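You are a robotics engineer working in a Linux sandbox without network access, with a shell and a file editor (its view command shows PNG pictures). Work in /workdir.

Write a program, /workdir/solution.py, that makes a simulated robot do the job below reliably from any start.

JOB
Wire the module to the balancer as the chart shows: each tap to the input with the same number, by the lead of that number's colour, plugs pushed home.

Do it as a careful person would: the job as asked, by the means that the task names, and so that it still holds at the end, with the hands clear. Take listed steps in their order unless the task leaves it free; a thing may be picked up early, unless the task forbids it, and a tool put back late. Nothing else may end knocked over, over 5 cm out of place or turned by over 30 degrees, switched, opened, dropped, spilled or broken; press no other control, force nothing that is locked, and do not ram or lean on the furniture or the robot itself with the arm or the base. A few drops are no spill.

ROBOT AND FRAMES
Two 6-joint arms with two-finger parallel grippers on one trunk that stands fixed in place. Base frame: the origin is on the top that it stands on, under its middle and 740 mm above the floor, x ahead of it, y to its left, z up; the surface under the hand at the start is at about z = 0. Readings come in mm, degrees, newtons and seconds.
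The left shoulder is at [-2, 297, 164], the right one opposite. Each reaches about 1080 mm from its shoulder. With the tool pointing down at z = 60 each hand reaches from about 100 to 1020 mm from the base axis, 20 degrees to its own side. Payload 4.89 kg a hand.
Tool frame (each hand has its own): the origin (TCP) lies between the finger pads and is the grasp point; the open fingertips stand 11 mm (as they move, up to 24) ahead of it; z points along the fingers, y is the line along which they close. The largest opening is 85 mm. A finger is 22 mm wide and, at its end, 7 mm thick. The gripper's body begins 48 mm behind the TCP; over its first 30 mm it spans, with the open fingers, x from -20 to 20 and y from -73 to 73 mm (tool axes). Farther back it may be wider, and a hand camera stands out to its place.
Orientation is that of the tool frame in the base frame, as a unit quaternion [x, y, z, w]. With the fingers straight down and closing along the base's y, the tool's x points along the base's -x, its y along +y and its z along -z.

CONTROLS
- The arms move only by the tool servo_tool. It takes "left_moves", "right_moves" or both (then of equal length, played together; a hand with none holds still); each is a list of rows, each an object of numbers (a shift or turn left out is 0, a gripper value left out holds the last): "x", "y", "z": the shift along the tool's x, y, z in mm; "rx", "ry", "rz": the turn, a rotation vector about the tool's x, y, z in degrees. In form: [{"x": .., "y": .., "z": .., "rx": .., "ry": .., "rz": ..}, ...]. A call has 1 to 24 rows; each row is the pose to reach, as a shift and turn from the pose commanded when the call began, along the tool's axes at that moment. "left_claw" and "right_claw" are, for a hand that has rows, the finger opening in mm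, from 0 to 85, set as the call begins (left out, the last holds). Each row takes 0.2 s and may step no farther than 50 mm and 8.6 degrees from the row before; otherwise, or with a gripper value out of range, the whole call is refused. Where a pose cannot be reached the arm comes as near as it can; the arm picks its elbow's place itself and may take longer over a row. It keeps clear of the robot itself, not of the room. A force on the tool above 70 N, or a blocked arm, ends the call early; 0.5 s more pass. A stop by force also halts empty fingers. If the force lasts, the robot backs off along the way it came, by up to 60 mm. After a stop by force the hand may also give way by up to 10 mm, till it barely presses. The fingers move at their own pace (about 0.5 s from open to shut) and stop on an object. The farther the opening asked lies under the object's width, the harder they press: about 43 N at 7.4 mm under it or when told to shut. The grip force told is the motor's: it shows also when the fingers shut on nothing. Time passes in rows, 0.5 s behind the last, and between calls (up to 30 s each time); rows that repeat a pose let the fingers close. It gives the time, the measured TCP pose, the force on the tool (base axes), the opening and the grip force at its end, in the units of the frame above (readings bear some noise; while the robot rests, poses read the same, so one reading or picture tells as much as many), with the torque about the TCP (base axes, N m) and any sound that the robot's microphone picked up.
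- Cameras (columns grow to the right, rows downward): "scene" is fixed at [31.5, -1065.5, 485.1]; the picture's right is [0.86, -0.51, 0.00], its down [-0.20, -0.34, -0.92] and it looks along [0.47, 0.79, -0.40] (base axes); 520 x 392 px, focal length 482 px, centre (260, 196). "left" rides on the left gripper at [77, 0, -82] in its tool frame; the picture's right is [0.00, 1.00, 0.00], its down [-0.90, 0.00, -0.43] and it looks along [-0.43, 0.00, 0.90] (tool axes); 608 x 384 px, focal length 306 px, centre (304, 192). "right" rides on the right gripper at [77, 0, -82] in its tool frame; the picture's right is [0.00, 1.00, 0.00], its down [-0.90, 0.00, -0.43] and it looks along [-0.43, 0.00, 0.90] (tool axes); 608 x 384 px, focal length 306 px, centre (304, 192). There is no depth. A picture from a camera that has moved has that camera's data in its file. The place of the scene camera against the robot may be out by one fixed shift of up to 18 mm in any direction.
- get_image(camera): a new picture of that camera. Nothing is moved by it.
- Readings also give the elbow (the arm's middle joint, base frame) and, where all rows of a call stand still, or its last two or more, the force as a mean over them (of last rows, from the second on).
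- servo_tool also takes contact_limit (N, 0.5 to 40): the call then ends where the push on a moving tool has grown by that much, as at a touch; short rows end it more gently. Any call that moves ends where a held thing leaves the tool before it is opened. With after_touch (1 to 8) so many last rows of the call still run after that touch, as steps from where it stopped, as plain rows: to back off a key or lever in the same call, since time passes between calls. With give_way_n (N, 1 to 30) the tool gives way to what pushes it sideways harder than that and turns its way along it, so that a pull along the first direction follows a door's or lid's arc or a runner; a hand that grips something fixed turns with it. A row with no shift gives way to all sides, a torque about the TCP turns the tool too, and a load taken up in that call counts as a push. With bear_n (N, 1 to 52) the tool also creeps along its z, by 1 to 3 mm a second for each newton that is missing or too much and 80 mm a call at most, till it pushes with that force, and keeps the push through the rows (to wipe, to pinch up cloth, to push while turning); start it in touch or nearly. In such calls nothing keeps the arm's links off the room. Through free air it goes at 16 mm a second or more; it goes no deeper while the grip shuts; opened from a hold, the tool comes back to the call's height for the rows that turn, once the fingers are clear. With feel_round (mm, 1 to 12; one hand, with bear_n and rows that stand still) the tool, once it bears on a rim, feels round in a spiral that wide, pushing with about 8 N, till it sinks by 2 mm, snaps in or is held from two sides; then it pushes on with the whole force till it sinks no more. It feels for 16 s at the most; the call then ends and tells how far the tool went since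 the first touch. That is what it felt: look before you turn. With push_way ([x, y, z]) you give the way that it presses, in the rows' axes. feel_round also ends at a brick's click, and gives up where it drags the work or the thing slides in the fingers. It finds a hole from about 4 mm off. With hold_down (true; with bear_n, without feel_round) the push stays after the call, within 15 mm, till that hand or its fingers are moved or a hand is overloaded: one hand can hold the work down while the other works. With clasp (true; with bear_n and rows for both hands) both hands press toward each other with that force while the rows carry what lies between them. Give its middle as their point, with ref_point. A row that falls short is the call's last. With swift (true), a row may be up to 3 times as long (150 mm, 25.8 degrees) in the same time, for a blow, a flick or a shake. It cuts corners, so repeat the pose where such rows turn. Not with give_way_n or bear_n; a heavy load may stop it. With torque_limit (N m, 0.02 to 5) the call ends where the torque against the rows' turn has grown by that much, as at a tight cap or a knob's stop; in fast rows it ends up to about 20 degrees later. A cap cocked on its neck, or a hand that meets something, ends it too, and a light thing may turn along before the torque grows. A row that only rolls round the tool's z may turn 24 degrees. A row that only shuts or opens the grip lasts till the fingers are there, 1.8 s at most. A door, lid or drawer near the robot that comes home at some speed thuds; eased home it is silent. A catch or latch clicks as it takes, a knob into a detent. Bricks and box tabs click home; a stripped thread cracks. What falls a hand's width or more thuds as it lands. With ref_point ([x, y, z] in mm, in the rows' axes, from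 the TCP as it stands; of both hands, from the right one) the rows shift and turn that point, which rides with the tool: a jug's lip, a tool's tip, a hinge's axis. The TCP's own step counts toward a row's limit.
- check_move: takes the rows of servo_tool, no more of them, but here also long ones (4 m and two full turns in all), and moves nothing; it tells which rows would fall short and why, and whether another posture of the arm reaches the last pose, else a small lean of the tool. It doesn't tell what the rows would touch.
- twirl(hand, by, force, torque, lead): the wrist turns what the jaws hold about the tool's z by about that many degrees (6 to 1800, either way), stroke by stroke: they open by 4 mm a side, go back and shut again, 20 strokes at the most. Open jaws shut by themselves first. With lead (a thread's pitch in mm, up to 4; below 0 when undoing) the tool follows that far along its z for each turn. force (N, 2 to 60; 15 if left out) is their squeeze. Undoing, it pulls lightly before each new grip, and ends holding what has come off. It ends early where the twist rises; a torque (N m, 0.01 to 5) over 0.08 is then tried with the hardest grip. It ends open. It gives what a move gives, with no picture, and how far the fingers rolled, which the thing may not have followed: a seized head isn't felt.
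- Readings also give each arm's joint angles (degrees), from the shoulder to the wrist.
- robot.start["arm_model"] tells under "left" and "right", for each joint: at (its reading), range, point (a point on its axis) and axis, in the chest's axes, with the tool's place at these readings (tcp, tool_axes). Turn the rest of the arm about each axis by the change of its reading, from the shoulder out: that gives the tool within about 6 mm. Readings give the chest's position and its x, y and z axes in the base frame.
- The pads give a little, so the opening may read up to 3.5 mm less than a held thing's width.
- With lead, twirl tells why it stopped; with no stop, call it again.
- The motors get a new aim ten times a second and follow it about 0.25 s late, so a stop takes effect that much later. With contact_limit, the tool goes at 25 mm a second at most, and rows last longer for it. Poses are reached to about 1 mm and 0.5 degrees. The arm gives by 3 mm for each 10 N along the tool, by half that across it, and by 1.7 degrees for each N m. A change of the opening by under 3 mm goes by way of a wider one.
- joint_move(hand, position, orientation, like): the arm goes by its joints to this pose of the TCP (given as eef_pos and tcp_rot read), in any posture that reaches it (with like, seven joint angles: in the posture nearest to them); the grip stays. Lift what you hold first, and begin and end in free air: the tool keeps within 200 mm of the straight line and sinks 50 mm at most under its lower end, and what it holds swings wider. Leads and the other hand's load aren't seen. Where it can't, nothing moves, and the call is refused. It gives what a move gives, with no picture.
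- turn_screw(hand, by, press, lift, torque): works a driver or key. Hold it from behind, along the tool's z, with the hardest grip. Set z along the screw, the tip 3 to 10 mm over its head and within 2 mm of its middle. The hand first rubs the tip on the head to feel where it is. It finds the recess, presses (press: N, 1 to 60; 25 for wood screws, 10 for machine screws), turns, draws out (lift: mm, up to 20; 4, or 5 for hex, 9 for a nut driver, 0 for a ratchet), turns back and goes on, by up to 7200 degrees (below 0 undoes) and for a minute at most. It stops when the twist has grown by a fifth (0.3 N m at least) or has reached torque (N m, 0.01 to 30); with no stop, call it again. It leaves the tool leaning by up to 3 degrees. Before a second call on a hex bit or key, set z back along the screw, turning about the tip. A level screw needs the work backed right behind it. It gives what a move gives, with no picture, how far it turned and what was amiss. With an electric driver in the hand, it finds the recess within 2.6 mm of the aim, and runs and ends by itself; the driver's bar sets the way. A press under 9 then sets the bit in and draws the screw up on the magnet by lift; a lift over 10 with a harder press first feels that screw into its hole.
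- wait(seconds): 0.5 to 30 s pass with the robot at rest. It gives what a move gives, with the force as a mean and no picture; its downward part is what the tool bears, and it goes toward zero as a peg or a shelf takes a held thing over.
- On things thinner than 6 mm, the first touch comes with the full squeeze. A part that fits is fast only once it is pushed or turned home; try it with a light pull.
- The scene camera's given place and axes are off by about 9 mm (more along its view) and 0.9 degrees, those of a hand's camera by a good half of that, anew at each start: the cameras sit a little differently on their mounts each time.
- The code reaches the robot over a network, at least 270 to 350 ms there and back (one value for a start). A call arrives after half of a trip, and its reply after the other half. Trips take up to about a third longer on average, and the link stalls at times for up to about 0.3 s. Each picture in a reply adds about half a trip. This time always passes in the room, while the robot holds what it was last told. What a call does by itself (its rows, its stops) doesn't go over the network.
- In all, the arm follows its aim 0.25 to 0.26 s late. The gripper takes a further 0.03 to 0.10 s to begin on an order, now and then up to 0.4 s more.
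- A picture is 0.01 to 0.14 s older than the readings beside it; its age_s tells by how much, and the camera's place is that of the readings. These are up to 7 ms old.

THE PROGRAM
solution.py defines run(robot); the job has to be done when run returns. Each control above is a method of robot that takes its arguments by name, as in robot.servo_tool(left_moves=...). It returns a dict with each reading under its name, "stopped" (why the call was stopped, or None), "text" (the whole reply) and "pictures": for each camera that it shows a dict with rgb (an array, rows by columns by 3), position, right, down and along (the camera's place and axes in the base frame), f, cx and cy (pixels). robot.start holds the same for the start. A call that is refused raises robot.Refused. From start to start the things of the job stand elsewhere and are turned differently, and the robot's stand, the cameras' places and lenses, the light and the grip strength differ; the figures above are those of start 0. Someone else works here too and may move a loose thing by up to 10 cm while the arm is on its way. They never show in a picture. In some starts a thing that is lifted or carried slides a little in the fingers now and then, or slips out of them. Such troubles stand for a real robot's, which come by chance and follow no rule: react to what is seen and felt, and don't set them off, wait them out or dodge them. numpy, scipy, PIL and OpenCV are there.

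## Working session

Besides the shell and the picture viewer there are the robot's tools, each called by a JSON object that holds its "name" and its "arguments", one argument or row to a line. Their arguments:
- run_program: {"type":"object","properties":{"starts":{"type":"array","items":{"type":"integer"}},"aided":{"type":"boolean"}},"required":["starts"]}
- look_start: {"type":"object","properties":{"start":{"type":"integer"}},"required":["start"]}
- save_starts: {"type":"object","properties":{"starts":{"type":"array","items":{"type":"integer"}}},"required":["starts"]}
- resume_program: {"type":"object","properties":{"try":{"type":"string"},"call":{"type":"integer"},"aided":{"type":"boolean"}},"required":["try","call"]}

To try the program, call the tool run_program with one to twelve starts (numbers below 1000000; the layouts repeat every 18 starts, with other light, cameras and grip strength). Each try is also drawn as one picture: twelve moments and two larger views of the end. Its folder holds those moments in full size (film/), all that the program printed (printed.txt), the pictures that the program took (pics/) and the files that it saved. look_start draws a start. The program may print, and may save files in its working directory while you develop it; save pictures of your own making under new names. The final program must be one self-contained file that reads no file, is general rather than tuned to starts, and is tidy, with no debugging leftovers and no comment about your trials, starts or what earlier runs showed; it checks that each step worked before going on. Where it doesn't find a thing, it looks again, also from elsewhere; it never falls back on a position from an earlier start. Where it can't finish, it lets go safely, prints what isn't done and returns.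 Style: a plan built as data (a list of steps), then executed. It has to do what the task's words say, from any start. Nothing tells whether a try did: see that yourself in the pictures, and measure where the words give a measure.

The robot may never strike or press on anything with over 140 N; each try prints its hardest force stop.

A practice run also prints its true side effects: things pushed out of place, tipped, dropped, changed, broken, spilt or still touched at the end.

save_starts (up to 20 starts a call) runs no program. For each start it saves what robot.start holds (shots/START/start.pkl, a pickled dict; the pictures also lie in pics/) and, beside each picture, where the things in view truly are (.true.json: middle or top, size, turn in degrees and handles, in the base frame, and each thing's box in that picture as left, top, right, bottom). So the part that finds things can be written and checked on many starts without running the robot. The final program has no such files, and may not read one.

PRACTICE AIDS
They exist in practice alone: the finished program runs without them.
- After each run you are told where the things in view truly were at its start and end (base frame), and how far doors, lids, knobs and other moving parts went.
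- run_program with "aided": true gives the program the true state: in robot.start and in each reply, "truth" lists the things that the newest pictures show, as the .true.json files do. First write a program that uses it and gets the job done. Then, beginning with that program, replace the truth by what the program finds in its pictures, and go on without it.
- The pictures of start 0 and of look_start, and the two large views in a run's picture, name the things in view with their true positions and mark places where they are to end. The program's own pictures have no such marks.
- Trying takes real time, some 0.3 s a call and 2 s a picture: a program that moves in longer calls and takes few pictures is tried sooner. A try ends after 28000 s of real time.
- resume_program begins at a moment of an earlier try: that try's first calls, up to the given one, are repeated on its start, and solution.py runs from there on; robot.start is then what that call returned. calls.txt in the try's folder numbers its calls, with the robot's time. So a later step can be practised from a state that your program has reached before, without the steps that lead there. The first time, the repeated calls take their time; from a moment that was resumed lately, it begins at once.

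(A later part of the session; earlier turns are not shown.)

```bash
cd /workdir && cat src/p5_bench.py
```

```text
# ---------------------------------------------------------------- the bench

CHART_WIDTH, CHART_LEAN, STRIPE_PITCH = 423.0, 30.0, 49.0
LABEL_BEHIND, LABEL_SIZE = 45.0, (23.0, 200.0)
Socket = namedtuple("Socket", "box number")


def on_floor(place):
    return pose([place[0], place[1], 0], turn(UP, np.degrees(place[2])))


def nearest_hand(point):
    """The hand that is best placed to work at this point."""
    return min(HANDS, key=lambda hand: abs(distance(point[:2], SHOULDER[:2] * [1, -SIDE[hand]]) - 470))


class Bench:
    """What stands on the bench, and the pictures that tell of it."""

    def __init__(self, rig):
        self.rig = rig
        self.rows, self.tables, self.chart, self.plugged = {}, {}, None, {}
        unexplored = [Box(pose([450, 0, 60]), [500, 1400, 130]), Box(pose([800, 0, 120]), [300, 1000, 260])]
        rig.furnish(unexplored, unexplored)

    def look(self, hand, T=None):
        if T is not None:
            self.rig.travel(hand, T)
        view = self.rig.picture(hand)
        if self.tables:
            plugs = [Box(self.seated(socket), [18, 17, 32], (colour,)) for socket, colour in self.plugged.items()]
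            interpret(view, self.things() + plugs, self.tables[hand])
        return view

    def try_looks(self, hand, poses):
        """Pictures from those of the poses that the hand can get to."""
        views = []
        for T in poses:
            try:
                views.append(self.look(hand, T))
            except Trouble:
                continue
        return views

    def sockets(self, name):
        return socket_places(self.rows[name], SOCKET_TOP[name])

    def seated(self, socket, yaw=0.0, row=None):
        """The pose of a plug that is home in this socket; at yaw 0 its boot points to the other box."""
        row = self.rows[socket.box] if row is None else row
        yaw += np.degrees(row[2]) + 180 * (socket.box == "balancer")
        return pose(socket_places(row, SOCKET_TOP[socket.box])[socket.number] + UP * BODY[2], turn(UP, yaw) @ DOWN)

    def strips(self):
        base = on_floor(self.rows["balancer"])
        return [Box(base @ pose([x, y, 12]), [42, 168, 24]) for x in (-15, 205) for y in (-280, 280)]

    def holes(self):
        return np.vstack([carry(strip.T, [[0, y, 12] for y in (-63, -21, 21, 63)]) for strip in self.strips()])

    def things(self):
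        """Boxes for all that stands on the bench."""
        module, base = on_floor(self.rows["module"]), on_floor(self.rows["balancer"])
        things = [Box(module @ pose([14, 0, 50]), [102, 256, 100], ("black", "yellow", "blue", "white")),
                  Box(base @ pose([-5, 0, 27.5]), [80, 278, 55], ("white",))]
        things += self.strips() + [Box(base @ pose([2, y, 2]), [22, 22, 5], ("white", "black")) for y in (-153, 153)]
        things += [Box(base @ pose([590, 0, 30]), [90, 2000, 60], COLOURS),
                   Box(base @ pose([200, 800, 0]), [2000, 80, 2], COLOURS)]
        if self.chart is not None:
            things += [Box(self.board() @ pose([0, 150, -20]), [CHART_WIDTH + 6, 306, 44], COLOURS),
                       Box(self.chart @ pose([110, 0, 5]), [190, CHART_WIDTH + 10, 10], COLOURS)]
        return things

    def board(self):
        """The chart's face: x to the reader's right, y up the board, from the middle of its lower edge."""
        return self.chart @ pose(axes=turn([0, 1, 0], CHART_LEAN) @ frame([-1, 0, 0], np.array([0.0, -1.0, 0.0])))

    def furnish(self):
        module, base = on_floor(self.rows["module"]), on_floor(self.rows["balancer"])
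        solids = self.things() + [Box(base @ pose([200, 885, 500]), [3000, 200, 1400])]
        if self.chart is None:
            solids.append(Box(base @ pose([430, 0, 130]), [280, 600, 260]))
        self.rig.furnish(solids, [Box(base, [3000, 3000, 100]), Box(base @ pose([95, 0, 0]), [290, 760, 140]),
                                  Box(base @ pose([50, 0, 0]), [200, 300, 240]),
                                  Box(module @ pose([-20, 0, 0]), [190, 290, 310])])

    def side_looks(self, side):
        x, y = self.rows["balancer"][:2]
        return [looking(np.array([x + dx, y + side * 290, 390]), lean) for dx, lean in ((70, 0), (260, 8))]

    def find_boxes(self):
        """Find both rows of sockets and calibrate the cameras on them."""
        rig, views = self.rig, []
        rig.travel("left", PARKING["left"][0])
        for eye in ([420, -20, 590], [380, -160, 520], [380, 120, 520]):
            views += self.try_looks("right", [looking(np.array(eye, float))])
            self.rows = {name: find_row(views, name) for name in SOCKET_TOP}
            if all(row is not None for row in self.rows.values()):
                break
        else:
            raise Trouble("the module and the balancer were not found")
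        self.furnish()
        middle = np.append((self.rows["module"][:2] + self.rows["balancer"][:2]) / 2, 0)
        for hand in HANDS[::-1]:
            side = SIDE[hand]
            poses = [looking(middle + [0, side * 110, 290], 18, -side * 90), looking(middle + [50, 0, 390]),
                     looking(middle + [0, -side * 70, 290], 22, side * 90), looking(middle + [-90, 0, 270], 25)]
            rig.park(OTHER[hand], poses)
            views += self.try_looks(hand, poses + self.side_looks(side))
        mounts, self.rows, misfit = calibrate(views, self.rows)
        if misfit > 0.8:
            raise Trouble("the cameras could not be calibrated")
        rig.adopt(mounts)
        for hand in HANDS:
            rig.mat[hand] = np.median([view.mat for view in views if view.hand == hand], axis=0)
            self.tables[hand] = paint_table(rig.mat[hand])
        self.furnish()

    def row_seen(self, view, box):
        """The row of sockets as the rings in this picture place it, or None if they are not near where they were."""
        row, places = self.rows[box], rings_on_level(view, SOCKET_TOP[box])[1]
        apart = np.linalg.norm(places[:, None] - self.sockets(box), axis=2)
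        near = apart.min(axis=1) < 7
        if not near.any():
            return None
        return least_squares(lambda new: np.append((socket_places(new, SOCKET_TOP[box])[apart.argmin(axis=1)[near]] - places[near]),
                                                   20 * (new[2] - row[2])), row, loss="soft_l1", f_scale=0.4).x

    def label_seen(self, view):
        """The module's row of sockets as its yellow label in this picture places it, or None."""
        image = (view.rgb + 1.0) * MAT_PAINT / view.mat
        yellow = (image[..., 1] > 1.8 * image[..., 2]) & (image[..., 0] > 0.7) & (image[..., 0] < 1.45 * image[..., 1])
        yellow = cv2.morphologyEx(cv2.morphologyEx(yellow.astype(np.uint8), cv2.MORPH_CLOSE, np.ones((9, 9), np.uint8)),
                                  cv2.MORPH_OPEN, np.ones((13, 13), np.uint8))
        places = view.on_level(np.argwhere(yellow)[:, ::-1].astype(float), SOCKET_TOP["module"])[:, :2]
        places = places[np.linalg.norm(places - self.rows["module"][:2], axis=1) < 240]
        if len(places) < 100:
            return None
        corners = cv2.boxPoints(cv2.minAreaRect(places.astype(np.float32))).astype(float)
        short, long = sorted(corners[[1, 3]] - corners[0], key=np.linalg.norm)
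        if abs(np.linalg.norm(long) - LABEL_SIZE[1]) > 14 or np.linalg.norm(short) > LABEL_SIZE[0] + 12:
            return None
        yaw = np.arctan(-long[0] / long[1])
        return np.append(corners.mean(axis=0) - LABEL_BEHIND * np.array([np.cos(yaw), np.sin(yaw)]), yaw)

    def find_module_again(self):
        """Look whether the module has been moved, and take note of where it is."""
        x, y = self.rows["module"][:2]
        free = [hand for hand in sorted(HANDS, key=lambda hand: hand != nearest_hand([x, y])) if hand not in self.rig.loads]
        for hand, (ahead, aside, lean) in itertools.product(free, ((50, 0, 0), (40, 110, 0), (110, 190, -8))):
            for view in self.try_looks(hand, [looking(np.array([x + ahead, y + SIDE[hand] * aside, 430]), lean)]):
                row = self.label_seen(view)
                if row is not None:
                    if np.abs((row - self.rows["module"]) * [1, 1, 100]).max() > 4:
                        self.rows["module"] = row
                        self.follow_module([view])
                    return

    def follow_module(self, views):
        """Keep track of the module by its rings.  False if the pictures show none where they were."""
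        rows = [row for row in (self.row_seen(view, "module") for view in views) if row is not None]
        if rows:
            self.rows["module"] = rows[0]
        self.furnish()
        return bool(rows)

    def free_places(self, views, colour, here, load, hand, shunned):
        """Bare spots on the mat, not far from here, with room round them for the hands; the best first."""
        x, y = self.rows["balancer"][:2]
        grid = np.mgrid[-140:340:4, -640:640:4, 3:4].reshape(3, 120, 320).transpose(1, 2, 0) + [x, y, 0]
        others = [k for name, k in PAINT_INDEX.items() if name != colour]
        seen = np.array([view.sees(grid) for view in views])
        covered = [view.sample(cv2.blur(view.shares[..., others].sum(axis=2, dtype=np.uint8), (3, 3)), view.project(grid)) > 150
                   for view in views]
        bare = seen.any(axis=0) & ~(seen & covered).any(axis=0)
        room = np.min([solid.gap(grid) * (1 if solid.corners()[:, 2].max() < 30 else 0.55) for solid in self.rig.solids], axis=0)
        merit = np.minimum(4 * ndimage.distance_transform_edt(bare), 45) + np.minimum(1.5 * room, 80)
        merit -= 0.06 * np.linalg.norm(grid - here, axis=2) + np.maximum(170 - np.abs(grid[..., 1] - y), 0)
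        for place in shunned:
            merit -= 0.6 * np.maximum(60 - np.linalg.norm(grid - place, axis=2), 0)
        if load.anchor is not None:
            merit -= np.maximum(np.linalg.norm(grid - load.anchor, axis=2) - LEASH + 50, 0)
        for h in HANDS:
            reach = np.linalg.norm(grid[..., :2] - SHOULDER[:2] * [1, -SIDE[h]], axis=2)
            merit -= (200 if h == hand else 40) * (reach < 280) + (200 if h == hand else 10) * (reach > 780)
        for _ in range(12):
            place = grid.reshape(-1, 3)[merit.argmax()]
            merit[np.linalg.norm(grid - place, axis=2) < 45] = -np.inf
            yield place

    def chart_place(self, view):
        """The pose of the middle of the chart's lower edge, from the corners of its white margin, or None."""
        image = (view.rgb + 1.0) * MAT_PAINT / view.mat
        plain = (np.abs(image[..., 0] / image[..., 2] - 1.02) < 0.14) & (image.sum(axis=2) > 2.4)
        plain = cv2.morphologyEx(plain.astype(np.uint8), cv2.MORPH_OPEN, np.ones((13, 13), np.uint8))
        places = view.on_level(np.argwhere(plain)[:, ::-1].astype(float), 0)
        ahead = places[:, :2] - self.rows["balancer"][:2]
        places = places[(ahead[:, 0] > 255) & (np.abs(ahead[:, 1]) < 420) & view.sees(places, -3)]
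        if len(places) == 0:
            return None
        left, right = (places[np.argmin(places[:, 0] + k * places[:, 1])] for k in (-0.5, 0.5))
        if abs(distance(left, right) - CHART_WIDTH) > 14:
            return None
        return on_floor([*(left + right)[:2] / 2, np.arctan2(right[0] - left[0], left[1] - right[1])])

    def read_chart(self):
        """Find the chart and give the colours of its stripes, number 1 first."""
        x, y = self.rows["balancer"][:2]
        hand = "left" if y > 0 else "right"
        for shift, lean in (([200, 0, 480], 34), ([230, 60, 430], 34), ([230, -60, 430], 34), ([140, 0, 520], 38)):
            for view in self.try_looks(hand, [looking(np.add([x, y, 0.0], shift), lean)]):
                self.chart = self.chart_place(view)
                if self.chart is None:
                    continue
                stripes = [[[(k - 3.5) * STRIPE_PITCH, up, 0] for up in range(122, 196, 4)] for k in range(8)]
                rgb = view.sample(view.rgb, view.project(carry(self.board(), np.array(stripes))))
                likely = paint_likelihoods(self.tables[hand], rgb)[..., :8] + 1e-9
                shares = (likely / likely.sum(axis=2, keepdims=True)).mean(axis=1)
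                numbers, colours = linear_sum_assignment(-shares)
                if np.sort(shares[numbers, colours])[1] > 0.35:
                    self.furnish()
                    return [COLOURS[k] for k in colours]
        raise Trouble("the chart could not be read")

    def spots(self, views, colour, least=1):
        """Places where the pictures show a lump of this colour as thick as a plug, the surest first."""
        maps, lines = [], []
        for view in views:
            scale = view.f / max(view.eye[2] - 20, 100) * -view.T[2, 2]
            blurred = cv2.GaussianBlur(evidence(view, colour), (0, 0), 3.6 * scale)
            peaks = (blurred > 0.1) & (blurred == ndimage.maximum_filter(blurred, int(14 * scale) | 1))
            pixels = np.argwhere(peaks)[np.argsort(-blurred[peaks])[:12], ::-1].astype(float)
            maps.append(blurred)
            lines += [view.on_level(pixels[:, None], np.arange(7.0, 125, 4)[:, None])]
        points = np.concatenate(lines)
        seen = np.array([view.sees(points, 8) for view in views])
        values = np.array([view.sample(blurred, view.project(points)) for view, blurred in zip(views, maps)])
        gaps = np.min([points[..., 2]] + [thing.gap(points) for thing in self.rig.solids], axis=0)
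        scores = (values * seen).sum(axis=0) / (seen.sum(axis=0) + 0.4) - 0.001 * points[..., 2]
        scores[(gaps < 3) | (gaps > 36) | (seen.sum(axis=0) < min(len(views) - 1, least))] = -1
        scores[np.hypot(points[..., 0] - SHOULDER[0], np.abs(points[..., 1]) + SHOULDER[1]) < 84] = -1
        found = []
        for k in np.argsort(-scores.max(axis=1)):
            point, score = points[k, scores[k].argmax()], scores[k].max()
            if score > 0.12 and all(distance(point, other) > 26 for other, _ in found):
                found.append((point, score))
        return found

    def standing_spots(self, views, colour):
        """Places where the pictures show a plug of this colour that stands in a hole of a strip."""
        found, maps = [], [cv2.blur(evidence(view, colour), (5, 5)) for view in views]
        for point in self.holes() + UP * BODY[2]:
            back = point + UP * BODY[2]
            showing = [view for view, own in zip(views, maps) if view.sees(back) and view.sample(own, view.project(back)) > -0.2]
            if showing:
                poses = np.array([pose(point, turn(UP, yaw) @ DOWN) for yaw in range(0, 360, 20)])
                score, ideal = np.sum([Patch(view, colour, point).score(poses, 1.1) for view in showing], axis=0)
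                if (score / (ideal + 100)).max() > 0.28:
                    found.append(point)
        return found

    def near_look(self, hand, point, wish, reach=185.0):
        """A picture of the point from near by; wish rates the directions of sight."""
        rig = self.rig
        leans = [np.eye(3)] + [turn(axis, by) for axis in ([1, 0, 0], [0, 1, 0]) for by in (-42, -22, 22, 42)]
        sights = [CAMERA_IN_TOOL[:3, :3] @ unit([x, y, 1]) for x in (-0.55, 0, 0.55) for y in (-0.35, 0.02)]
        axes = np.array([turn(UP, yaw) @ lean @ DOWN for yaw in range(0, 360, 45) for lean in leans])
        ways = np.concatenate([axes @ sight for sight in sights])
        poses = np.tile(np.eye(4), (len(ways), 1, 1))
        poses[:, :3, :3] = np.tile(axes, (len(sights), 1, 1))
        poses[:, :3, 3] = point - reach * ways - poses[:, :3, :3] @ CAMERA_IN_TOOL[:3, 3]
        merit = wish(ways) - 0.08 * np.abs(solve_arm(hand, poses)[0] - solve_arm(hand, rig.aim[hand])[0]).max(axis=1)
        for offset in ([0, 0, 0], [12, 0, 0], [-12, 0, 0], [0, 12, 0], [0, -12, 0]):
            merit -= 9 * np.any([thing.hit(point + offset, -ways)[0] < reach for thing in self.things()], axis=0)
        other = rig.standing(OTHER[hand]) if OTHER[hand] in rig.loads else None
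        headroom = rig.headroom(hand, poses, 85)
        usable = (rig.gap(hand, poses, 85, 20, other) > 0) & (headroom > -25) & (ways[:, 2] < -0.2)
        for k in [k for k in np.argsort(-merit - 1.5 * np.minimum(headroom, 0)) if usable[k]][:4]:
            try:
                rig.travel(hand, poses[k], 85)
                return self.look(hand)
            except Trouble:
                continue
        raise Trouble(f"the {hand} hand cannot get a look")

    def close_look(self, point, earlier):
        """A picture of the point from a side that the earlier pictures lack."""
        def wish(ways):
            slant = np.degrees(np.arccos(-ways[:, 2]))
            apart = [np.degrees(np.arccos(np.clip(ways @ unit(point - view.eye), -1, 1))) for view in earlier]
            return np.minimum(np.min(apart, axis=0), 52) - np.maximum(slant - 40, 0) if earlier else -np.abs(slant - 22)

        hand = earlier[-1].hand if earlier else nearest_hand(point)
        for hand, reach in itertools.product((hand, OTHER[hand]), (185.0, 240.0)):
            try:
                return self.near_look(hand, point, wish, reach)
            except Trouble:
                continue
        raise Trouble("no hand can get a close look")
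```

```bash
cd /workdir && cat src/p6_plug.py src/p7_grasp.py
```

```text
# ---------------------------------------------------------------- plugs

# A plug's frame: the origin is in the middle of its body, z runs along the pin and x along the lead's boot.
BODY = np.array([7.5, 6.5, 16.0])
PIN_LENGTH, PIN_TIP, BOOT_AT = 18.0, 34.0, 8.0
PIN_POINTS = np.array([[0, 0, z] for z in np.linspace(18, 32.5, 6)])
BOOT_POINTS = np.array([[x, 0, BOOT_AT] for x in np.linspace(9, 21.5, 6)])
OUTLINE = np.vstack([Box(np.eye(4), 2 * BODY - 1.4).corners(), [[17, 0, BOOT_AT], [0, 0, PIN_TIP]]])
LOOK_ALIKE_TURNS = [pose(axes=turn([1, 0, 0], flip) @ turn(UP, roll)) for flip in (0, 180) for roll in (0, 90, 180, 270)]


def body_samples():
    """Points on the three faces and nine edges that an eye on the plug's positive side sees, with axis and extent."""
    cells = [(np.arange(count) + 0.5) / count * 2 - 1 for count in (4, 4, 8)]
    faces, edges = [], []
    for axis in range(3):
        grid = list(itertools.product(*(cells[k] if k != axis else [1] for k in range(3))))
        area = 4 * BODY.prod() / BODY[axis] / len(grid)
        faces += [(*np.multiply(point, BODY - 0.3), axis, area) for point in grid]
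        for signs in ((1, 1), (1, -1), (-1, 1)):
            length = 1.7 * BODY[axis] / len(cells[axis]) * (0.5 if signs == (1, 1) else 1)
            edges += [(*np.insert(np.array(signs, float), axis, 0.85 * t) * (BODY - 0.45), axis, length) for t in cells[axis]]
    return np.array(faces), np.array(edges)


FACE_SAMPLES, EDGE_SAMPLES = body_samples()


class Patch:
    """The part of a view round a point, made ready for scoring poses of a plug of one colour."""

    SIZE, SCALE, DIRECTIONS = 240, 2.0, 12

    def __init__(self, view, colour, point):
        self.view = view
        self.zoom = self.SCALE * view.depth(point) / view.f
        self.origin = self.SIZE / 2 - self.zoom * view.project(point)
        warp = np.column_stack([np.eye(2) * self.zoom, self.origin])

        def cut(image, outside=0.0, flags=cv2.INTER_LINEAR):
            return cv2.warpAffine(image.astype(np.float32), warp, (self.SIZE,) * 2, flags=flags, borderValue=outside)

        self.known_depth = cut(np.minimum(view.known_depth, 1e4), flags=cv2.INTER_NEAREST)
        red, green, blue = np.log(cut(view.rgb * (MAT_PAINT / view.mat), tuple(MAT_PAINT)) + 0.04).transpose(2, 0, 1)
        gold = np.clip(((red + green) / 2 - blue - 0.05) / 0.5, 0, 1) * np.exp(-np.maximum(np.abs(red - green - 0.15) - 0.15, 0) * 6)
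        regions = [cut(evidence(view, colour)), gold]
        self.regions = {blur: [cv2.GaussianBlur(region, (0, 0), blur * self.SCALE * k) for region, k in zip(regions, (1, 0.55))]
                        for blur in (2.4, 1.1)}
        light = cv2.GaussianBlur(cut(np.log(view.rgb + 20.0), (4.5,) * 3), (0, 0), 0.6 * self.SCALE)
        across, down = (cv2.Sobel(light, -1, *order) * (self.SCALE / 8) for order in ((1, 0), (0, 1)))
        angles = np.arange(self.DIRECTIONS) * np.pi / self.DIRECTIONS
        slopes = np.array([np.linalg.norm(np.cos(a) * down - np.sin(a) * across, axis=2) for a in angles], np.float32)
        slopes = np.maximum(slopes - np.roll(slopes, self.DIRECTIONS // 2, axis=0), 0)
        self.edges = (slopes / (slopes + 0.07)).reshape(-1, self.SIZE)

    def score(self, poses, blur, pin=1.0):
        """How well each pose fits, and what a perfect fit would get; both in square mm of the plug's outline."""
        view = self.view
        eye = np.einsum("nji,nj->ni", poses[:, :3, :3], view.eye - poses[:, :3, 3])
        toward, signs = unit(eye), np.where(eye < 0, -1.0, 1.0)[:, None]
        facing, across = np.abs(toward), np.sqrt(np.maximum(1 - toward ** 2, 0))
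        stalks = np.vstack([PIN_POINTS, BOOT_POINTS])
        local = np.concatenate([FACE_SAMPLES[:, :3] * signs, stalks + 0 * signs, EDGE_SAMPLES[:, :3] * signs], axis=1)
        axes = poses[:, :3, :3].transpose(0, 2, 1) @ view.T[:3, :3]
        middle = ((poses[:, :3, 3] - view.eye) @ view.T[:3, :3])[:, None]
        camera = (local @ axes + middle).astype(np.float32)
        pixels = camera[..., :2] / camera[..., 2:] * np.float32(view.f * self.zoom)
        pixels += (view.middle * self.zoom + self.origin).astype(np.float32)
        seen = camera[..., 2] < cv2.remap(self.known_depth, pixels, None, cv2.INTER_NEAREST) + 3

        steps, spread = -stalks / (toward[:, None] + 1e-9), BODY / (facing[:, None] + 1e-9)
        enter, leave = (steps - spread).max(axis=2), (steps + spread).min(axis=2)
        free = enter > leave
        free[:, :6] |= leave[:, :6] < 0
        face_axis, edge_axis = FACE_SAMPLES[:, 3].astype(int), EDGE_SAMPLES[:, 3].astype(int)
        weights = np.concatenate([FACE_SAMPLES[:, 4] * facing[:, face_axis],
                                  free * np.repeat(across[:, [2, 0]] * [30 * pin, 20], 6, axis=1),
                                  2.6 * EDGE_SAMPLES[:, 4] * across[:, edge_axis]], axis=1) * seen

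        slant = axes[..., :2] - middle[..., :2] * axes[..., 2:] / middle[..., 2:]
        direction = np.round(np.arctan2(slant[..., 1], slant[..., 0]) * self.DIRECTIONS / np.pi) % self.DIRECTIONS
        n = len(FACE_SAMPLES)
        pixels[:, n + 12:, 1] += direction[:, edge_axis] * self.SIZE
        own, gold = self.regions[blur]
        values = np.concatenate([cv2.remap(image, np.ascontiguousarray(part), None, cv2.INTER_LINEAR) for image, part in
                                 zip((own, gold, own, self.edges), np.split(pixels, [n, n + 6, n + 12], axis=1))], axis=1)
        along = unit(slant[:, 2]).astype(np.float32)[:, None] * self.SCALE
        aside = along[..., ::-1] * np.float32([1, -1])
        flanks = [cv2.remap(gold, pixels[:, n:n + 6] + k * aside, None, cv2.INTER_LINEAR) for k in (-3.3, -1, 1, 3.3)]
        cap = cv2.remap(gold, pixels[:, n + 5:n + 6] + along * np.float32([[0], [2.8]]), None, cv2.INTER_LINEAR)
        values[:, n:n + 6] = 0.4 * (values[:, n:n + 6] + flanks[1] + flanks[2]) - 0.5 * (flanks[0] + flanks[3]) - 0.2
        values[:, n + 5] += 1.5 * (cap[:, 0] - cap[:, 1]) - 0.7
        values[:, n + 12:] -= 0.15
        return (values * weights).sum(axis=1), 0.75 * weights.sum(axis=1)


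def climb(score, poses, spreads, tries, random):
    """Improve each pose by random steps.  Gives the poses and their scores, best first."""
    best = score(poses)
    for spread in spreads:
        children = jiggled(np.repeat(poses, tries, axis=0), spread, random).reshape(len(poses), tries, 4, 4)
        scores = score(children.reshape(-1, 4, 4)).reshape(len(poses), tries)
        better = scores.max(axis=1) > best
        poses = np.where(better[:, None, None], children[np.arange(len(poses)), scores.argmax(axis=1)], poses)
        best = np.maximum(best, scores.max(axis=1))
    order = np.argsort(-best)
    return poses[order], best[order]


def shrinking(first, last, count, shape=(1, 1, 1, 4, 4, 7)):
    return np.outer(np.geomspace(first, last, count), shape)


Fit = namedtuple("Fit", "T quality lead")


def fit_plug(views, colour, point, things, holes):
    """The pose of the plug near the point, how well it fits (1 is perfect), and its lead over any other pose."""
    random = np.random.default_rng(1)
    patches = [Patch(view, colour, point) for view in views]
    things = [thing for thing in things if thing.gap(point) < 45]
    holes = holes[np.linalg.norm(holes - point, axis=1) < 50]

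    def score(poses, blur=1.1):
        outline = OUTLINE @ poses[:, :3, :3].transpose(0, 2, 1) + poses[:, None, :3, 3]
        gaps = np.min([outline[..., 2]] + [thing.gap(outline) for thing in things], axis=0)
        for hole in holes:
            gaps[np.linalg.norm(outline[:, -1, :2] - hole[:2], axis=1) < 3, -1] = 0
        sunk = np.maximum(-gaps - 0.8, 0).sum(axis=1)
        return sum(patch.score(poses, blur)[0] for patch in patches) - 6 * len(patches) * sunk

    def rough(poses):
        return score(poses, 2.4)

    poses = np.tile(np.eye(4), (2500, 1, 1))
    poses[:, :3, :3] = Rotation.from_quat(random.normal(size=(2500, 4))).as_matrix()
    poses[:, :3, 3] = point + random.normal(size=(2500, 3)) * 4.5
    upright = [pose(hole + UP * BODY[2], turn(UP, yaw) @ DOWN) for hole in holes for yaw in range(0, 360, 45)]
    poses = np.concatenate([poses[np.argsort(-rough(poses))[:24]], np.reshape(upright, (-1, 4, 4))])
    poses, _ = climb(rough, poses, shrinking(4, 1.5, 6), 10, random)
    poses = np.array([T @ change for T in poses[:3] for change in LOOK_ALIKE_TURNS] + list(poses[3:8]))
    poses, _ = climb(score, poses, shrinking(2.2, 0.7, 7), 12, random)
    poses = np.array([poses[0] @ change for change in LOOK_ALIKE_TURNS] + list(poses[1:4]))
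    poses, scores = climb(score, poses, shrinking(1.2, 0.3, 9), 20, random)
    (T, *_), (best, *_) = climb(score, poses[:2], shrinking(0.6, 0.15, 8), 60, random)
    ideal = sum(patch.score(T[None], 1.1)[1][0] for patch in patches) + 150
    rival = max([s for other, s in zip(poses, scores) if angle_between(other, T) > 45], default=0)
    return Fit(T, best / ideal, (best - rival) / ideal)


PINCHED = {"pin": np.array([[0, 0, 19], [0, 0, 33]]), "top": np.array([[-7, 0, -14], [7, 0, -14], [0, 0, 8]])}


def fit_held(views, colour, tool, grip, kind):
    """The pose of a held plug in the tool's frame, starting from the grip as last known, and how well it fits."""
    random = np.random.default_rng(1)
    patches = [Patch(view, colour, carry(tool @ grip, [0, 0, 9])) for view in views]
    pinched, pin = carry(grip, PINCHED[kind]).mean(axis=0), 8.0 if kind == "top" else 1.0

    def score(grips, blur=1.1):
        points = PINCHED[kind] @ grips[:, :3, :3].transpose(0, 2, 1) + grips[:, None, :3, 3]
        strain = 12 * (points[..., 1] ** 2).sum(axis=1) + 3 * np.linalg.norm(points.mean(axis=1) - pinched, axis=1)
        strain += 0.5 * angle_between(grips, grip)
        return sum(patch.score(tool @ grips, blur, pin)[0] for patch in patches) - pin * strain

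    rolls = range(-165, 181, 15) if kind == "pin" else [0]
    grips = np.array([pose(pinched + [x, 0, z], turn([0, 1, 0], pitch)) @ pose(-pinched) @ grip @ pose(axes=turn(UP, roll))
                      for pitch in range(-48, 49, 8) for roll in rolls for x, z in ((0, 0), (-4, 0), (4, 0), (0, 4), (0, 9))])
    shape = (1, 1, 1, 3, 3, 6) if kind == "pin" else (1, 0.4, 1, 1, 4, 1)
    grips = np.concatenate([grip[None], grips[np.argsort(-score(grips, 2.4))[:9]]])
    grips, _ = climb(score, grips, shrinking(2, 0.5, 8, shape), 20, random)
    (best, *_), _ = climb(score, grips[:2], shrinking(0.6, 0.12, 9, shape), 60, random)
    found, ideal = np.sum([patch.score((tool @ best)[None], 1.1, pin) for patch in patches], axis=0)[:, 0]
    return best, found / (ideal + 100)


# ---------------------------------------------------------------- grasps

TIP = fingertip(0)
WIDTHS = {"top": (11.3, 14.0), "pin": (2.6, 5.2), "body": (10.5, 19.0), "lead": (0.7, 7.5)}
Grasp = namedtuple("Grasp", "merit kind hand T opening")


def clutter(views, T, colour, reach):
    """Points on leads and other plugs within reach of this plug, and which of them have its colour."""
    shape = (reach + 1, reach + 1, reach // 3 + 15)
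    corner = np.array([T[0, 3] - reach, T[1, 3] - reach, max(T[2, 3] - shape[2], 2)])
    cells = np.indices(shape, np.int16).reshape(3, -1).T
    parts = [Box(T, 2 * BODY + 2), Box(T @ pose([0, 0, 25]), [6, 6, 21])]
    for view in views:
        painted = view.shares[..., :BACKDROP].max(axis=2) > 50
        cells = np.vstack([some[view.sample(painted, view.project(corner + 2 * some)) | ~view.sees(corner + 2 * some, 0)]
                           for some in np.array_split(cells, len(cells) // 50000 + 1)])
    alive, votes = np.ones((len(cells), 8), bool), np.zeros((len(cells), 8), np.int8)
    for view in views:
        points = corner + 2 * cells
        shares = view.shares[..., :8].copy()
        shares[..., PAINT_INDEX["yellow"]] += view.shares[..., PAINT_INDEX["gold"]]
        shares = cv2.morphologyEx(shares, cv2.MORPH_OPEN, np.ones((3, 3), np.uint8))
        pixels = view.project(points)
        body, pin = (part.hit(view.eye, points - view.eye)[0] for part in parts)
        seen = view.sees(points, 0) & (np.minimum(body, pin) > 1)
        alive &= ~seen[:, None] | (view.sample(shares, pixels) > 100)
        telling = np.tile(seen[:, None], 8)
        telling[:, PAINT_INDEX["white"]] &= np.isinf(view.sample(view.known_depth, pixels))
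        telling[:, PAINT_INDEX["yellow"]] &= np.isinf(pin)
        telling[:, PAINT_INDEX[colour]] &= np.isinf(body)
        cells, alive, votes = (a[alive.any(axis=1)] for a in (cells, alive, votes + telling))
    points = corner + 2.0 * cells
    alive &= (votes >= 2) & (np.min([part.gap(points) for part in parts], axis=0) > 2)[:, None]
    for flags in alive.T:
        grid = np.zeros(shape, bool)
        grid[tuple(cells[flags].T)] = True
        lumps = ndimage.label(grid, np.ones((3, 3, 3)))[0][tuple(cells[flags].T)]
        flags[flags] = np.bincount(lumps)[lumps] >= 16
    return points[alive.any(axis=1)], alive[alive.any(axis=1), PAINT_INDEX[colour]]


def reaching(point, z, x, depth):
    """The tool pose whose fingertips reach this far past the point."""
    return pose(point + (depth - TIP) * unit(z), frame(z, x))


def top_grips(pitches=(0,), depths=(24,)):
    """Grips from behind on the narrow sides of the body, as tool poses in the plug's frame."""
    return [reaching(np.array([0, 0, depth - 11 * abs(np.sin(np.radians(pitch))) - BODY[2]]), turn([0, 1, 0], pitch) @ UP,
                     np.array([side, 0.0, 0.0]), 0) for side in (-1, 1) for pitch in pitches for depth in depths]


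def off_the_mat(tool, opening):
    """The tool pose, drawn back as far as it takes for the fingertips to clear the mat, and how far that is."""
    lowest = carry(tool, finger_points(opening))[:, 2].min()
    by = max(0.9 - lowest, 0) / max(-tool[2, 2], 0.1)
    return backed(tool, by), by


def grasp_options(T, lead, leaning):
    """Ways to take a plug, as (kind, tool pose, opening, cost); lead holds points on its lead."""
    pin, options = T[:3, 2], []
    for grip in top_grips((0, -16, 16, -32, 32), (24, 18, 14)):
        cost = 2.5 * (grip[0, 0] > 0) + 5 * abs(grip[0, 2]) + 0.2 * abs(grip[2, 3] + 16)
        options += [("top", T @ grip, opening, cost + 0.2 * (23 - opening)) for opening in (23, 19)]
    if abs(pin[2]) < 0.8:
        square, upright = frame(pin, -UP)[:, 0], np.degrees(np.arcsin(pin[2]))
        for roll, pitch in itertools.product((0, -12, 12, -25, 25, -40, 40), (0, upright, -14, 14, -28, 28)):
            z = turn(pin, roll) @ turn(np.cross(pin, square), pitch) @ square
            for along, depth, opening in itertools.product((29, 31, 33), (3.5, 7), (17, 11)):
                tool, _ = off_the_mat(reaching(carry(T, [0, 0, along]), z, -pin, depth), opening)
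                held = carry(inverse(tool) @ T, PIN_POINTS)
                hold = np.sort(np.minimum(TIP - held[:, 2], 5) * (np.abs(held[:, 0]) < 11.5))[-4:]
                if hold.min() > 1.6:
                    options.append(("pin", tool, opening, 6 + 0.04 * abs(pitch) + 0.5 * (along - 29) - 0.8 * hold.mean()
                                    + 0.25 * (17 - opening)))
    for axis, along, side, lean in itertools.product((0, 1), (0, -9), (-1, 1), (0, -30, 30)):
        if abs(T[2, axis]) < 0.6 and (axis, along) != (0, 0):
            z = turn(T[:3, axis], lean) @ frame(T[:3, axis], -UP)[:, 0]
            tool, by = off_the_mat(reaching(carry(T, [0, 0, along]), z, side * np.cross(T[:3, axis], z), 5), 25)
            options += [("body", backed(tool, more), 25, 11 + 0.3 * (by + more)) for more in (0, 3) if by + more < 6]
    boot = carry(T, [17, 0, BOOT_AT])
    leans = [-UP] + [turn(UP, yaw) @ turn([0, 1, 0], 28) @ -UP for yaw in range(0, 360, 90) if leaning]
    _, firsts = np.unique(lead // 9, axis=0, return_index=True)
    for point in lead[firsts]:
        near = lead[np.linalg.norm(lead - point, axis=1) < 9]
        if len(near) >= 10:
            point = near.mean(axis=0)
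            _, extent, (way, *_) = np.linalg.svd(near - point, full_matrices=False)
            if extent[1] < 0.55 * extent[0]:
                for side, z, (depth, opening) in itertools.product((-1, 1), leans, ((9, 19), (7, 13), (3, 13))):
                    if abs(z @ way) < 0.8:
                        tool, by = off_the_mat(reaching(point, z, side * way, depth), opening)
                        cost = 12.5 + 0.06 * distance(point, boot) - 0.3 * (depth - by) - 0.1 * (opening - 13)
                        options.append(("lead", tool, opening, cost))
    return options


@functools.cache
def finger_points(opening):
    """Points on the outside of both fingers (tool frame)."""
    cells = np.array(list(itertools.product((-1, 0, 1), (-1, 1), (-0.3, 0.3, 0.7, 1))))
    points = np.vstack([middle + cells * size / 2 for middle, size in list(finger_blocks(opening))[:2]])
    return np.vstack([points, points * [1, -1, 1]])


def rank_grasps(rig, T, points, own, leaning):
    """The grasps of this plug that the hands can make, the best first; points lie on what is in the way."""
    things = [solid for solid in rig.solids if solid.gap(T[:3, 3]) < 200]
    plug = carry(T, np.vstack([np.mgrid[-1:1.1:0.5, -1:1.1:0.5, -1:1.1:0.25].reshape(3, -1).T * BODY, BOOT_POINTS[:4]]))
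    options, rated = grasp_options(T, points[own], leaning), []
    apart = ~own | (Box(T @ pose([12, 0, BOOT_AT]), [16, 4, 4]).gap(points) > 5)
    points, own = points[apart], own[apart]
    for kind, tool, opening, cost in options:
        slant = np.degrees(np.arccos(np.clip(-tool[2, 2], -1, 1)))
        fingers = carry(tool, finger_points(opening))
        room = min([thing.gap(fingers).min() for thing in things] + [9])
        if slant > 52 or fingers[:, 2].min() < 0.6 or room < 0.8:
            continue
        back = inverse(tool)
        if kind in ("pin", "lead"):
            body = carry(back, plug)
            if min(hand_gap(body, 4).min(), hand_gap(body, opening).min()) < 1.2:
                continue
        local = carry(back, points)
        local, same = (a[(np.abs(local[:, 0]) < 19) & (local[:, 2] < TIP + 4)] for a in (local, own))
        if kind == "lead":
            local = local[~same | (np.abs(local[:, 1]) > 5)]
        gaps = np.sort(np.append(hand_gap(local, opening), [9] * 5))
        caught = (np.abs(local[:, 0]) < 11.5) & (np.abs(local[:, 1]) < opening / 2) & (local[:, 2] < TIP - 0.5)
        merit = np.clip(gaps[4], 0, 3) + 1.2 * min(room, 3) - cost - 0.07 * slant
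        merit -= 7 * min(np.sum(gaps < 0) / 25, 1.5) + 13 * min(caught.sum() / 16, 1)
        rated.append((merit, kind, tool, opening))
    rated = sorted(rated, key=lambda option: -option[0])
    grasps = []
    for hand, kind in itertools.product(HANDS, WIDTHS):
        best = [option for option in rated if option[1] == kind][:300 if leaning else 80]
        if best:
            tools = np.array([option[2] for option in best])
            clear = np.all([rig.gap(hand, tools @ pose([0, 0, -by]), 20, -1) > 0 for by in (0, 25, 60)], axis=0)
            far = 0.004 * distance(T[:3, 3], SHOULDER * [1, -SIDE[hand], 0])
            grasps += [Grasp(merit - far, kind, hand, tool, opening)
                       for (merit, _, tool, opening), ok in zip(best, clear) if ok]
    return sorted(grasps, key=lambda grasp: -grasp.merit)
```

```bash
cd /workdir && cat e5.py hooks.py build.py cw.py lg.py
```

```text
import os, re
KNOWN = {1:[('green',(393,-326,17))], 2:[('yellow',(228,-470,10))], 3:[('white',(449,-328,10)),('yellow',(225,-250,12))], 5:[('white',(177,-262,12))], 8:[('black',(515,317,20))], 9:[('blue',(509,-425,13))], 12:[('green',(447,-1,15))]}
_options=grasp_options
def ends_options(T,lead,leaning):
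    out=[]; pin=T[:3,2]
    for y,extra in ((pin,0),(unit(pin*[1,1,0.5]),1),(unit(pin*[1,1,0]),2)):
        for lean,side,aside,depth in itertools.product((0,-12,12,-24,24,-36,36),(-1,1),(0,-3,3,-6,6),(9,5)):
            z=turn(y,lean)@frame(y,-UP)[:,0]; x=side*np.cross(y,z)
            tool=reaching(carry(T,[0,0,9])+aside*x,z,x,0); tool=backed(tool,-depth-(TIP-fingertip(50)))
            tool,by=off_the_mat(tool,58)
            if depth-by>2.5: out.append(('body',tool,58,extra+0.4*abs(aside)-0.3*(depth-by)))
    return out
def hook_options(T,lead,leaning):
    out=[]; pin=T[:3,2]; square,upright=frame(pin,-UP)[:,0],np.degrees(np.arcsin(pin[2]))
    for roll,pitch in itertools.product((0,-12,12,-25,25,-36,36,-46,46),(0,upright,-14,14,-28,28)):
        z=turn(pin,roll)@turn(np.cross(pin,square),pitch)@square
        for along,depth,opening,aside,side in itertools.product((29,32),(3,6),(13,),(0,-2,2,-3.5,3.5),(-1,1)):
            tool=reaching(carry(T,[0,0,along]),z,side*pin,depth)@pose([0,aside,0]); tool,by=off_the_mat(tool,opening)
            held=carry(inverse(tool)@T,PIN_POINTS); hold=np.sort(np.minimum(TIP-held[:,2],5)*(np.abs(held[:,0])<11.5))[-3:]
            if hold.min()>1.2: out.append(('pin',tool,opening,0.5*abs(aside)-0.8*hold.mean()))
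    return out
def run(robot):
    global grasp_options
    robot=Spy(robot); job=Job(robot); rig,bench,H=job.rig,job.bench,job.handler
    start=int(re.search(r'start_?(\d+)',os.getcwd())[1]); variant=start//18%2
    job.find_boxes(); job.read_chart()
    colour,p=KNOWN[start%18][0]; lead=[l for l in job.leads if l.colour==colour][0]; p=np.array(p,float)
    def grab(options,kinds):
        global grasp_options
        nonlocal p
        found=job.study(lead,p)
        if found is None: log('GONE'); return None,None
        T,views=found; p=T[:3,3]; log('WAY',kinds,p,'boot',carry(T,[7.5,0,8]),np.round(T[:3,0],1),'v',views[0].n); grasp_options=options
        G=[g for g in rank_grasps(rig,T,*clutter(views,T,colour,60),True) if g.kind in kinds]
        if not G: log('no grasp'); return None,None
        g=G[0]; h=g.hand; rig.park(OTHER[h],[g.T,backed(g.T,48)]); rig.travel(h,backed(g.T,48),g.opening)
        log('grasp',g.kind,h,g.merit,'y',np.round(g.T[:3,1],1),'z',np.round(g.T[:3,2],1),H.approach(h,g.T,6),'width',rig.claw(h,0),rig.force[h]); bench.look(h)
        return h,g
    def probe(h,d,far,limit,back=True):
        home,rec,peak,w=rig.aim[h],[],np.zeros(3),rig.opening[h]; at=rig.at[h][:3,3]
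        for k in range(int(far/3)):
            if rig.opening[h]<min(w-3,10): break
            rig.line(h,shifted(rig.aim[h],3*unit(d))); F=rig.force[h]; rec.append(f"{np.linalg.norm(F):.0f}"); peak=max(peak,F,key=np.linalg.norm)
            if np.linalg.norm(F)>limit or rig.stopped: break
        log('pull',np.round(unit(d),1),' '.join(rec),'peak',peak,'moved',rig.at[h][:3,3]-at,'w',rig.opening[h],'v',bench.look(h).n)
        if back: rig.line(h,home,5)
    def release(h,g): rig.claw(h,max(g.opening,25)); rig.line(h,backed(rig.aim[h],50))
    strip=min(bench.strips(),key=lambda s:s.gap(p)); out=np.array([np.sign(p[0]-strip.T[0,3]),0,0.]); along=np.array([0,np.sign(p[1]-strip.T[1,3]),0.])
    def strokes(h,d,speeds):
        for step in speeds:
            if rig.opening[h]<0.6: break
            F=np.linalg.norm(rig.force[h]); rig.line(h,shifted(rig.aim[h],d*70),step)
            log('pull stroke',step,'from',F,'stopped',rig.stopped,rig.force[h],'w',rig.opening[h],rig.at[h][:3,3])
            if not rig.stopped: break
    if variant==0:
        h,g=grab(ends_options,('body',))
        if h:
            T=pickle_last(); d=unit(np.array([0,-np.sign(T[1,2]),0.12]))
            probe(h,UP,6,12,False); probe(h,d,90,62,False); rec=[]; at=rig.at[h][:3,3]
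            for k in range(24):
                F=np.linalg.norm(rig.force[h])
                if rig.opening[h]<10 or F<4: break
                rig.line(h,shifted(rig.aim[h],d*np.clip((64-F)*0.4,-3,3)+UP*(3 if k%6<3 else -3))); rec.append(f"{np.linalg.norm(rig.force[h]):.0f}/{(rig.at[h][:3,3]-at)@d:.0f}")
            log('pull dither',' '.join(rec),'w',rig.opening[h],'v',bench.look(h).n)
            if rig.opening[h]>10: strokes(h,d,(8,16,26)); log('pull v',bench.look(h).n)
            F=np.linalg.norm(rig.force[h])
            if F>8: rig.line(h,shifted(rig.aim[h],-d*0.55*F),5)
            release(h,g)
    else:
        lead.stuck=p; T,views,find=job.locate(lead); log('WAY free plug',T[:3,3])
        G=[g for g in rank_grasps(rig,T,*clutter(views,T,colour,60),True) if g.kind=='lead' and abs(g.T[2,2])>0.8]
        g=G[0]; h=g.hand; H.take(g,T,colour,None); side=np.sign((T[:3,3]-g.T[:3,3])@g.T[:3,0]); log('grasp',h,rig.opening[h],side,distance(T[:3,3],carry(g.T,[0,0,TIP])))
        rig.line(h,shifted(rig.aim[h],UP*60),10,contact_limit=25)
        done=False
        for slope,yaw in itertools.product((50,40,30),(0,30,-30,60,-60,90,-90,120,-120)):
            d=turn(UP,yaw)@turn([0,1,0],-slope)@[1,0,0]; z=turn(UP,yaw)@turn([0,1,0],-slope-8)@-UP
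            tool=reaching(p+d*230,z,side*d,8)
            if rig.gap(h,[tool,shifted(tool,d*100),shifted(tool,d*220)],3).min()>0:
                try: rig.park(OTHER[h],[tool,shifted(tool,d*200)]); rig.travel(h,tool); done=True; break
                except Trouble as t: log('TROUBLE',t)
        if done:
            rig.line(h,shifted(rig.aim[h],d*200),10,contact_limit=8); log('pull taut',distance(rig.at[h][:3,3],p),d,'v',bench.look(h).n)
            probe(h,d,150,60,False); strokes(h,d,(8,16,24,32)); log('pull v',bench.look(h).n)
        H.give_up()
    job.study(lead,p)
    job.retire()
def pickle_last():
    with open('fits.pkl','rb') as f:
        while True:
            try: x=pickle.load(f)
            except EOFError: return x['T']


import pickle, time, sys
np.set_printoptions(precision=1, suppress=True, linewidth=200)
LOG = open('log.txt', 'w', buffering=1); STATE = dict(t=0, truth=[], n=0, calls=0, tag='')
def log(*a): print(f"{STATE['t']:.0f}#{STATE['calls']}", *[round(float(x), 2) if isinstance(x, (float, np.floating)) else x for x in a], file=LOG)
def pack(v, tag):
    d = {k: x for k, x in v.__dict__.items() if k not in ('shares', 'known_depth', 'faces', 'rgb')}; d['png'] = cv2.imencode('.png', v.rgb)[1]; d['tag'] = tag; return d
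class Spy:
    def __init__(s, robot): s.robot, s.start, s.Refused = robot, robot.start, robot.Refused
    def __getattr__(s, name):
        def call(**k):
            r = getattr(s.robot, name)(**k); STATE['calls'] += 1; STATE['t'] = r.get('t', STATE['t'])
            if r.get('truth'): STATE['truth'] = r['truth']
            if STATE['t'] > 3000: raise TimeoutError
            extra = [l[:230] for l in r['text'].split('\n') if l and not l.startswith(('t:', 'left_', 'right_', 'chest', 'stops so', 'hardest', 'left joints', 'right joints'))]
            if 'out of reach' in r['text']:
                with open('reach.pkl', 'ab') as f: pickle.dump(dict(t=STATE['t'], text=extra, at={h: pose(r[h + '_eef_pos'], Rotation.from_quat(r[h + '_tcp_rot']).as_matrix()) for h in HANDS}, w={h: r[h + '_grip_width'] for h in HANDS}), f)
            if name != 'get_image' and extra:
                h = 'left' if 'left_moves' in k else 'right'
                log('   .', h[0], np.array(r[h + '_eef_pos']), 'F', r[h + '_wrist_force'], 'w', r[h + '_grip_width'], *[e.replace('the force on the tool changed by as much as was asked', 'LIMIT').split('; the commanded')[0] for e in extra])
            return r
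        return call
def true_near(T, colour):
    c = carry(T, [0, 0, 9]); tr = STATE['truth']; tr = tr if isinstance(tr, list) else tr.get('things', [])
    P = [np.array(x['centre']) for x in tr if x['name'].startswith(colour + ' plug')]
    P = [p - c for p in P if distance(p, c) < 25]
    return ('true-est', P[0]) if P else ()
_look = Bench.look
def look(self, hand, T=None):
    v = _look(self, hand, T); v.n = STATE['n']; STATE['n'] += 1
    with open(f'view{v.n:03d}.pkl', 'wb') as f: pickle.dump(dict(pack(v, STATE['tag']), rows=dict(self.rows), t=STATE['t']), f)
    return v
Bench.look = look
_fit_held = fit_held
def fit_held(views, colour, tool, grip, kind):
    g, q = _fit_held(views, colour, tool, grip, kind)
    log('  held', colour, kind, [v.n for v in views], 'q', q, 'tip moved', carry(g, [0, 0, 34]) - carry(grip, [0, 0, 34]), 'deg', angle_between(g, grip), *true_near(tool @ g, colour))
    with open('fits.pkl', 'ab') as f: pickle.dump(dict(what='held', views=[v.n for v in views], colour=colour, tool=tool, grip=grip, kind=kind, T=tool @ g, q=q), f)
    return g, q
_fit_plug = fit_plug
def fit_plug(views, colour, point, things, holes):
    fit = _fit_plug(views, colour, point, things, holes)
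    log('  fit', colour, [v.n for v in views], fit.T[:3, 3], 'q', fit.quality, 'lead', fit.lead, 'pin z', fit.T[2, 2], 'boot z', fit.T[2, 0], *true_near(fit.T, colour))
    with open('fits.pkl', 'ab') as f: pickle.dump(dict(what='fit', views=[v.n for v in views], colour=colour, point=point, T=fit.T, q=fit.quality), f)
    return fit
_furnish = Bench.furnish
def furnish(self):
    _furnish(self); pickle.dump(dict(rows=self.rows, chart=self.chart, mounts=self.rig.mount, mat=self.rig.mat), open('bench.pkl', 'wb'))
Bench.furnish = furnish
def traced(cls, name, show=lambda *a: ()):
    f = getattr(cls, name)
    def g(self, *a):
        STATE['tag'] = name; log(name, *show(self, *a))
        try: return f(self, *a)
        except Trouble as t: log('  TROUBLE in', name, ':', t); raise
    setattr(cls, name, g)
traced(Job, 'connect', lambda s, l: ('=====', l.colour, [k.box for k in s.open_sockets(l)], 'stuck', l.stuck))
traced(Job, 'study', lambda s, l, p: (p,))
traced(Handler, 'take', lambda s, g, T, c, a: (g.kind, g.hand, 'merit', g.merit, 'open', g.opening, 'slant', np.degrees(np.arccos(-g.T[2, 2])), 'anchor', a))
traced(Handler, 'receive', lambda s, k, g: (s.plug()[:3, 3],)); traced(Handler, 'tow', lambda s, p, side: (p,)); traced(Bench, 'find_module_again')
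_shut = Handler.shut
def shut(self, hand, kind): r = _shut(self, hand, kind); r or log('  shut', hand, kind, self.rig.opening[hand]); return r
Handler.shut = shut
_follow = Bench.follow_module
def follow_module(self, views):
    old = self.rows['module'].copy(); r = _follow(self, views); d = (self.rows['module'] - old) * [1, 1, 57.3]
    if not r or np.abs(d).max() > 1: log('  module', r, d)
    return r
Bench.follow_module = follow_module
_label = Bench.label_seen
def label_seen(self, view):
    r = _label(self, view); log('  label', view.n, None if r is None else (r - self.rows['module']) * [1, 1, 57.3]); return r
Bench.label_seen = label_seen
_travel = Rig.travel
def travel(self, hand, goal, claw=None):
    try: return _travel(self, hand, goal, claw)
    except NoWay:
        if hand in self.loads or self.loads:
            log('  noway', hand, goal[:3, 3], 'from', self.aim[hand][:3, 3])
            with open('noway.pkl', 'ab') as f: pickle.dump(dict(t=STATE['t'], hand=hand, goal=goal, claw=claw, aim=dict(self.aim), opening=dict(self.opening), loads={h: tuple(l) for h, l in self.loads.items()}), f)
        raise
Rig.travel = travel
traced(Handler, 'hand_over'); traced(Handler, 'insert', lambda s, k: (k,)); traced(Handler, 'put_down', lambda s, p, o: (p,)); traced(Handler, 'give_up')
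_press = Handler.press
def press(self, k): r = _press(self, k); log('press', k, r); return r
Handler.press = press
_push = Handler.push_in
def push_in(self, home): r = _push(self, home); log('  pushed', r, self.plug()[:3, 3] - home[:3, 3], 'boot', int(np.degrees(np.arctan2(home[1, 0], home[0, 0])))); return r
Handler.push_in = push_in
_run = run
def run(robot):
    try: _run(Spy(robot))
    except TimeoutError: print('dev time limit')
    finally: import resource; log('cpu', time.process_time(), 'MB', resource.getrusage(0).ru_maxrss // 1000)
def print(*a, file=None, _print=print, **k):
    if file is None:
        log('PRINT', *a)
        if not a[0].startswith('wire lead'): _print(*a)
    else: _print(*a, file=file, **k)
import sys,glob
parts=sorted(glob.glob('/workdir/src/p*.py'))+sys.argv[1:]
open('/workdir/solution.py','w').write(''.join(open(p).read() for p in parts))
"""cw.py COLS MM run:x,y,z:n,n,n ...  crops round a point"""
import sys
from dv import *
ims=[];lab=[]
for a in sys.argv[3:]:
    name,p,ns=a.split(':'); name=name if '_' in name else open('cur').read().strip()+'_start'+name
    r=Run(name); p=np.array([float(x) for x in p.split(',')])
    for n in ns.split(','):
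        v=r.view(int(n),False); ims.append(crop(v,v.rgb,p,float(sys.argv[2]),260)[0]); lab.append(f"{name} v{n}")
sheet(ims,'v/a.png',int(sys.argv[1]),1,lab)
import sys,re,glob
f=glob.glob(f'/workdir/runs/*{sys.argv[1]}/log.txt')[0]; a,b=(int(sys.argv[2]),int(sys.argv[3])) if len(sys.argv)>3 else (0,1e9)
last=""
for l in open(f):
    m=re.match(r'(\d+)#',l)
    if not m or not a<=int(m[1])<=b or 'TROUBLE in connect' in l and '-c' not in sys.argv and last==l.split(' : ')[-1]: continue
    last=l.split(' : ')[-1]
    l=re.sub(r'\s+',' ',l).replace('[ ','[').replace(' ]',']').replace('Socket(box=','').replace('number=','').replace('stopped in row','row').replace(' (left hand)','').replace(' (right hand)','').replace('TROUBLE in','!!').replace('tip moved','tip').replace('true-est','te').replace('anchor None','').replace("'",'')
    l=re.sub(r'(?<![\d.])(-?\d{2,})\.\d*',r'\1',l)
    print(l[:200])
```

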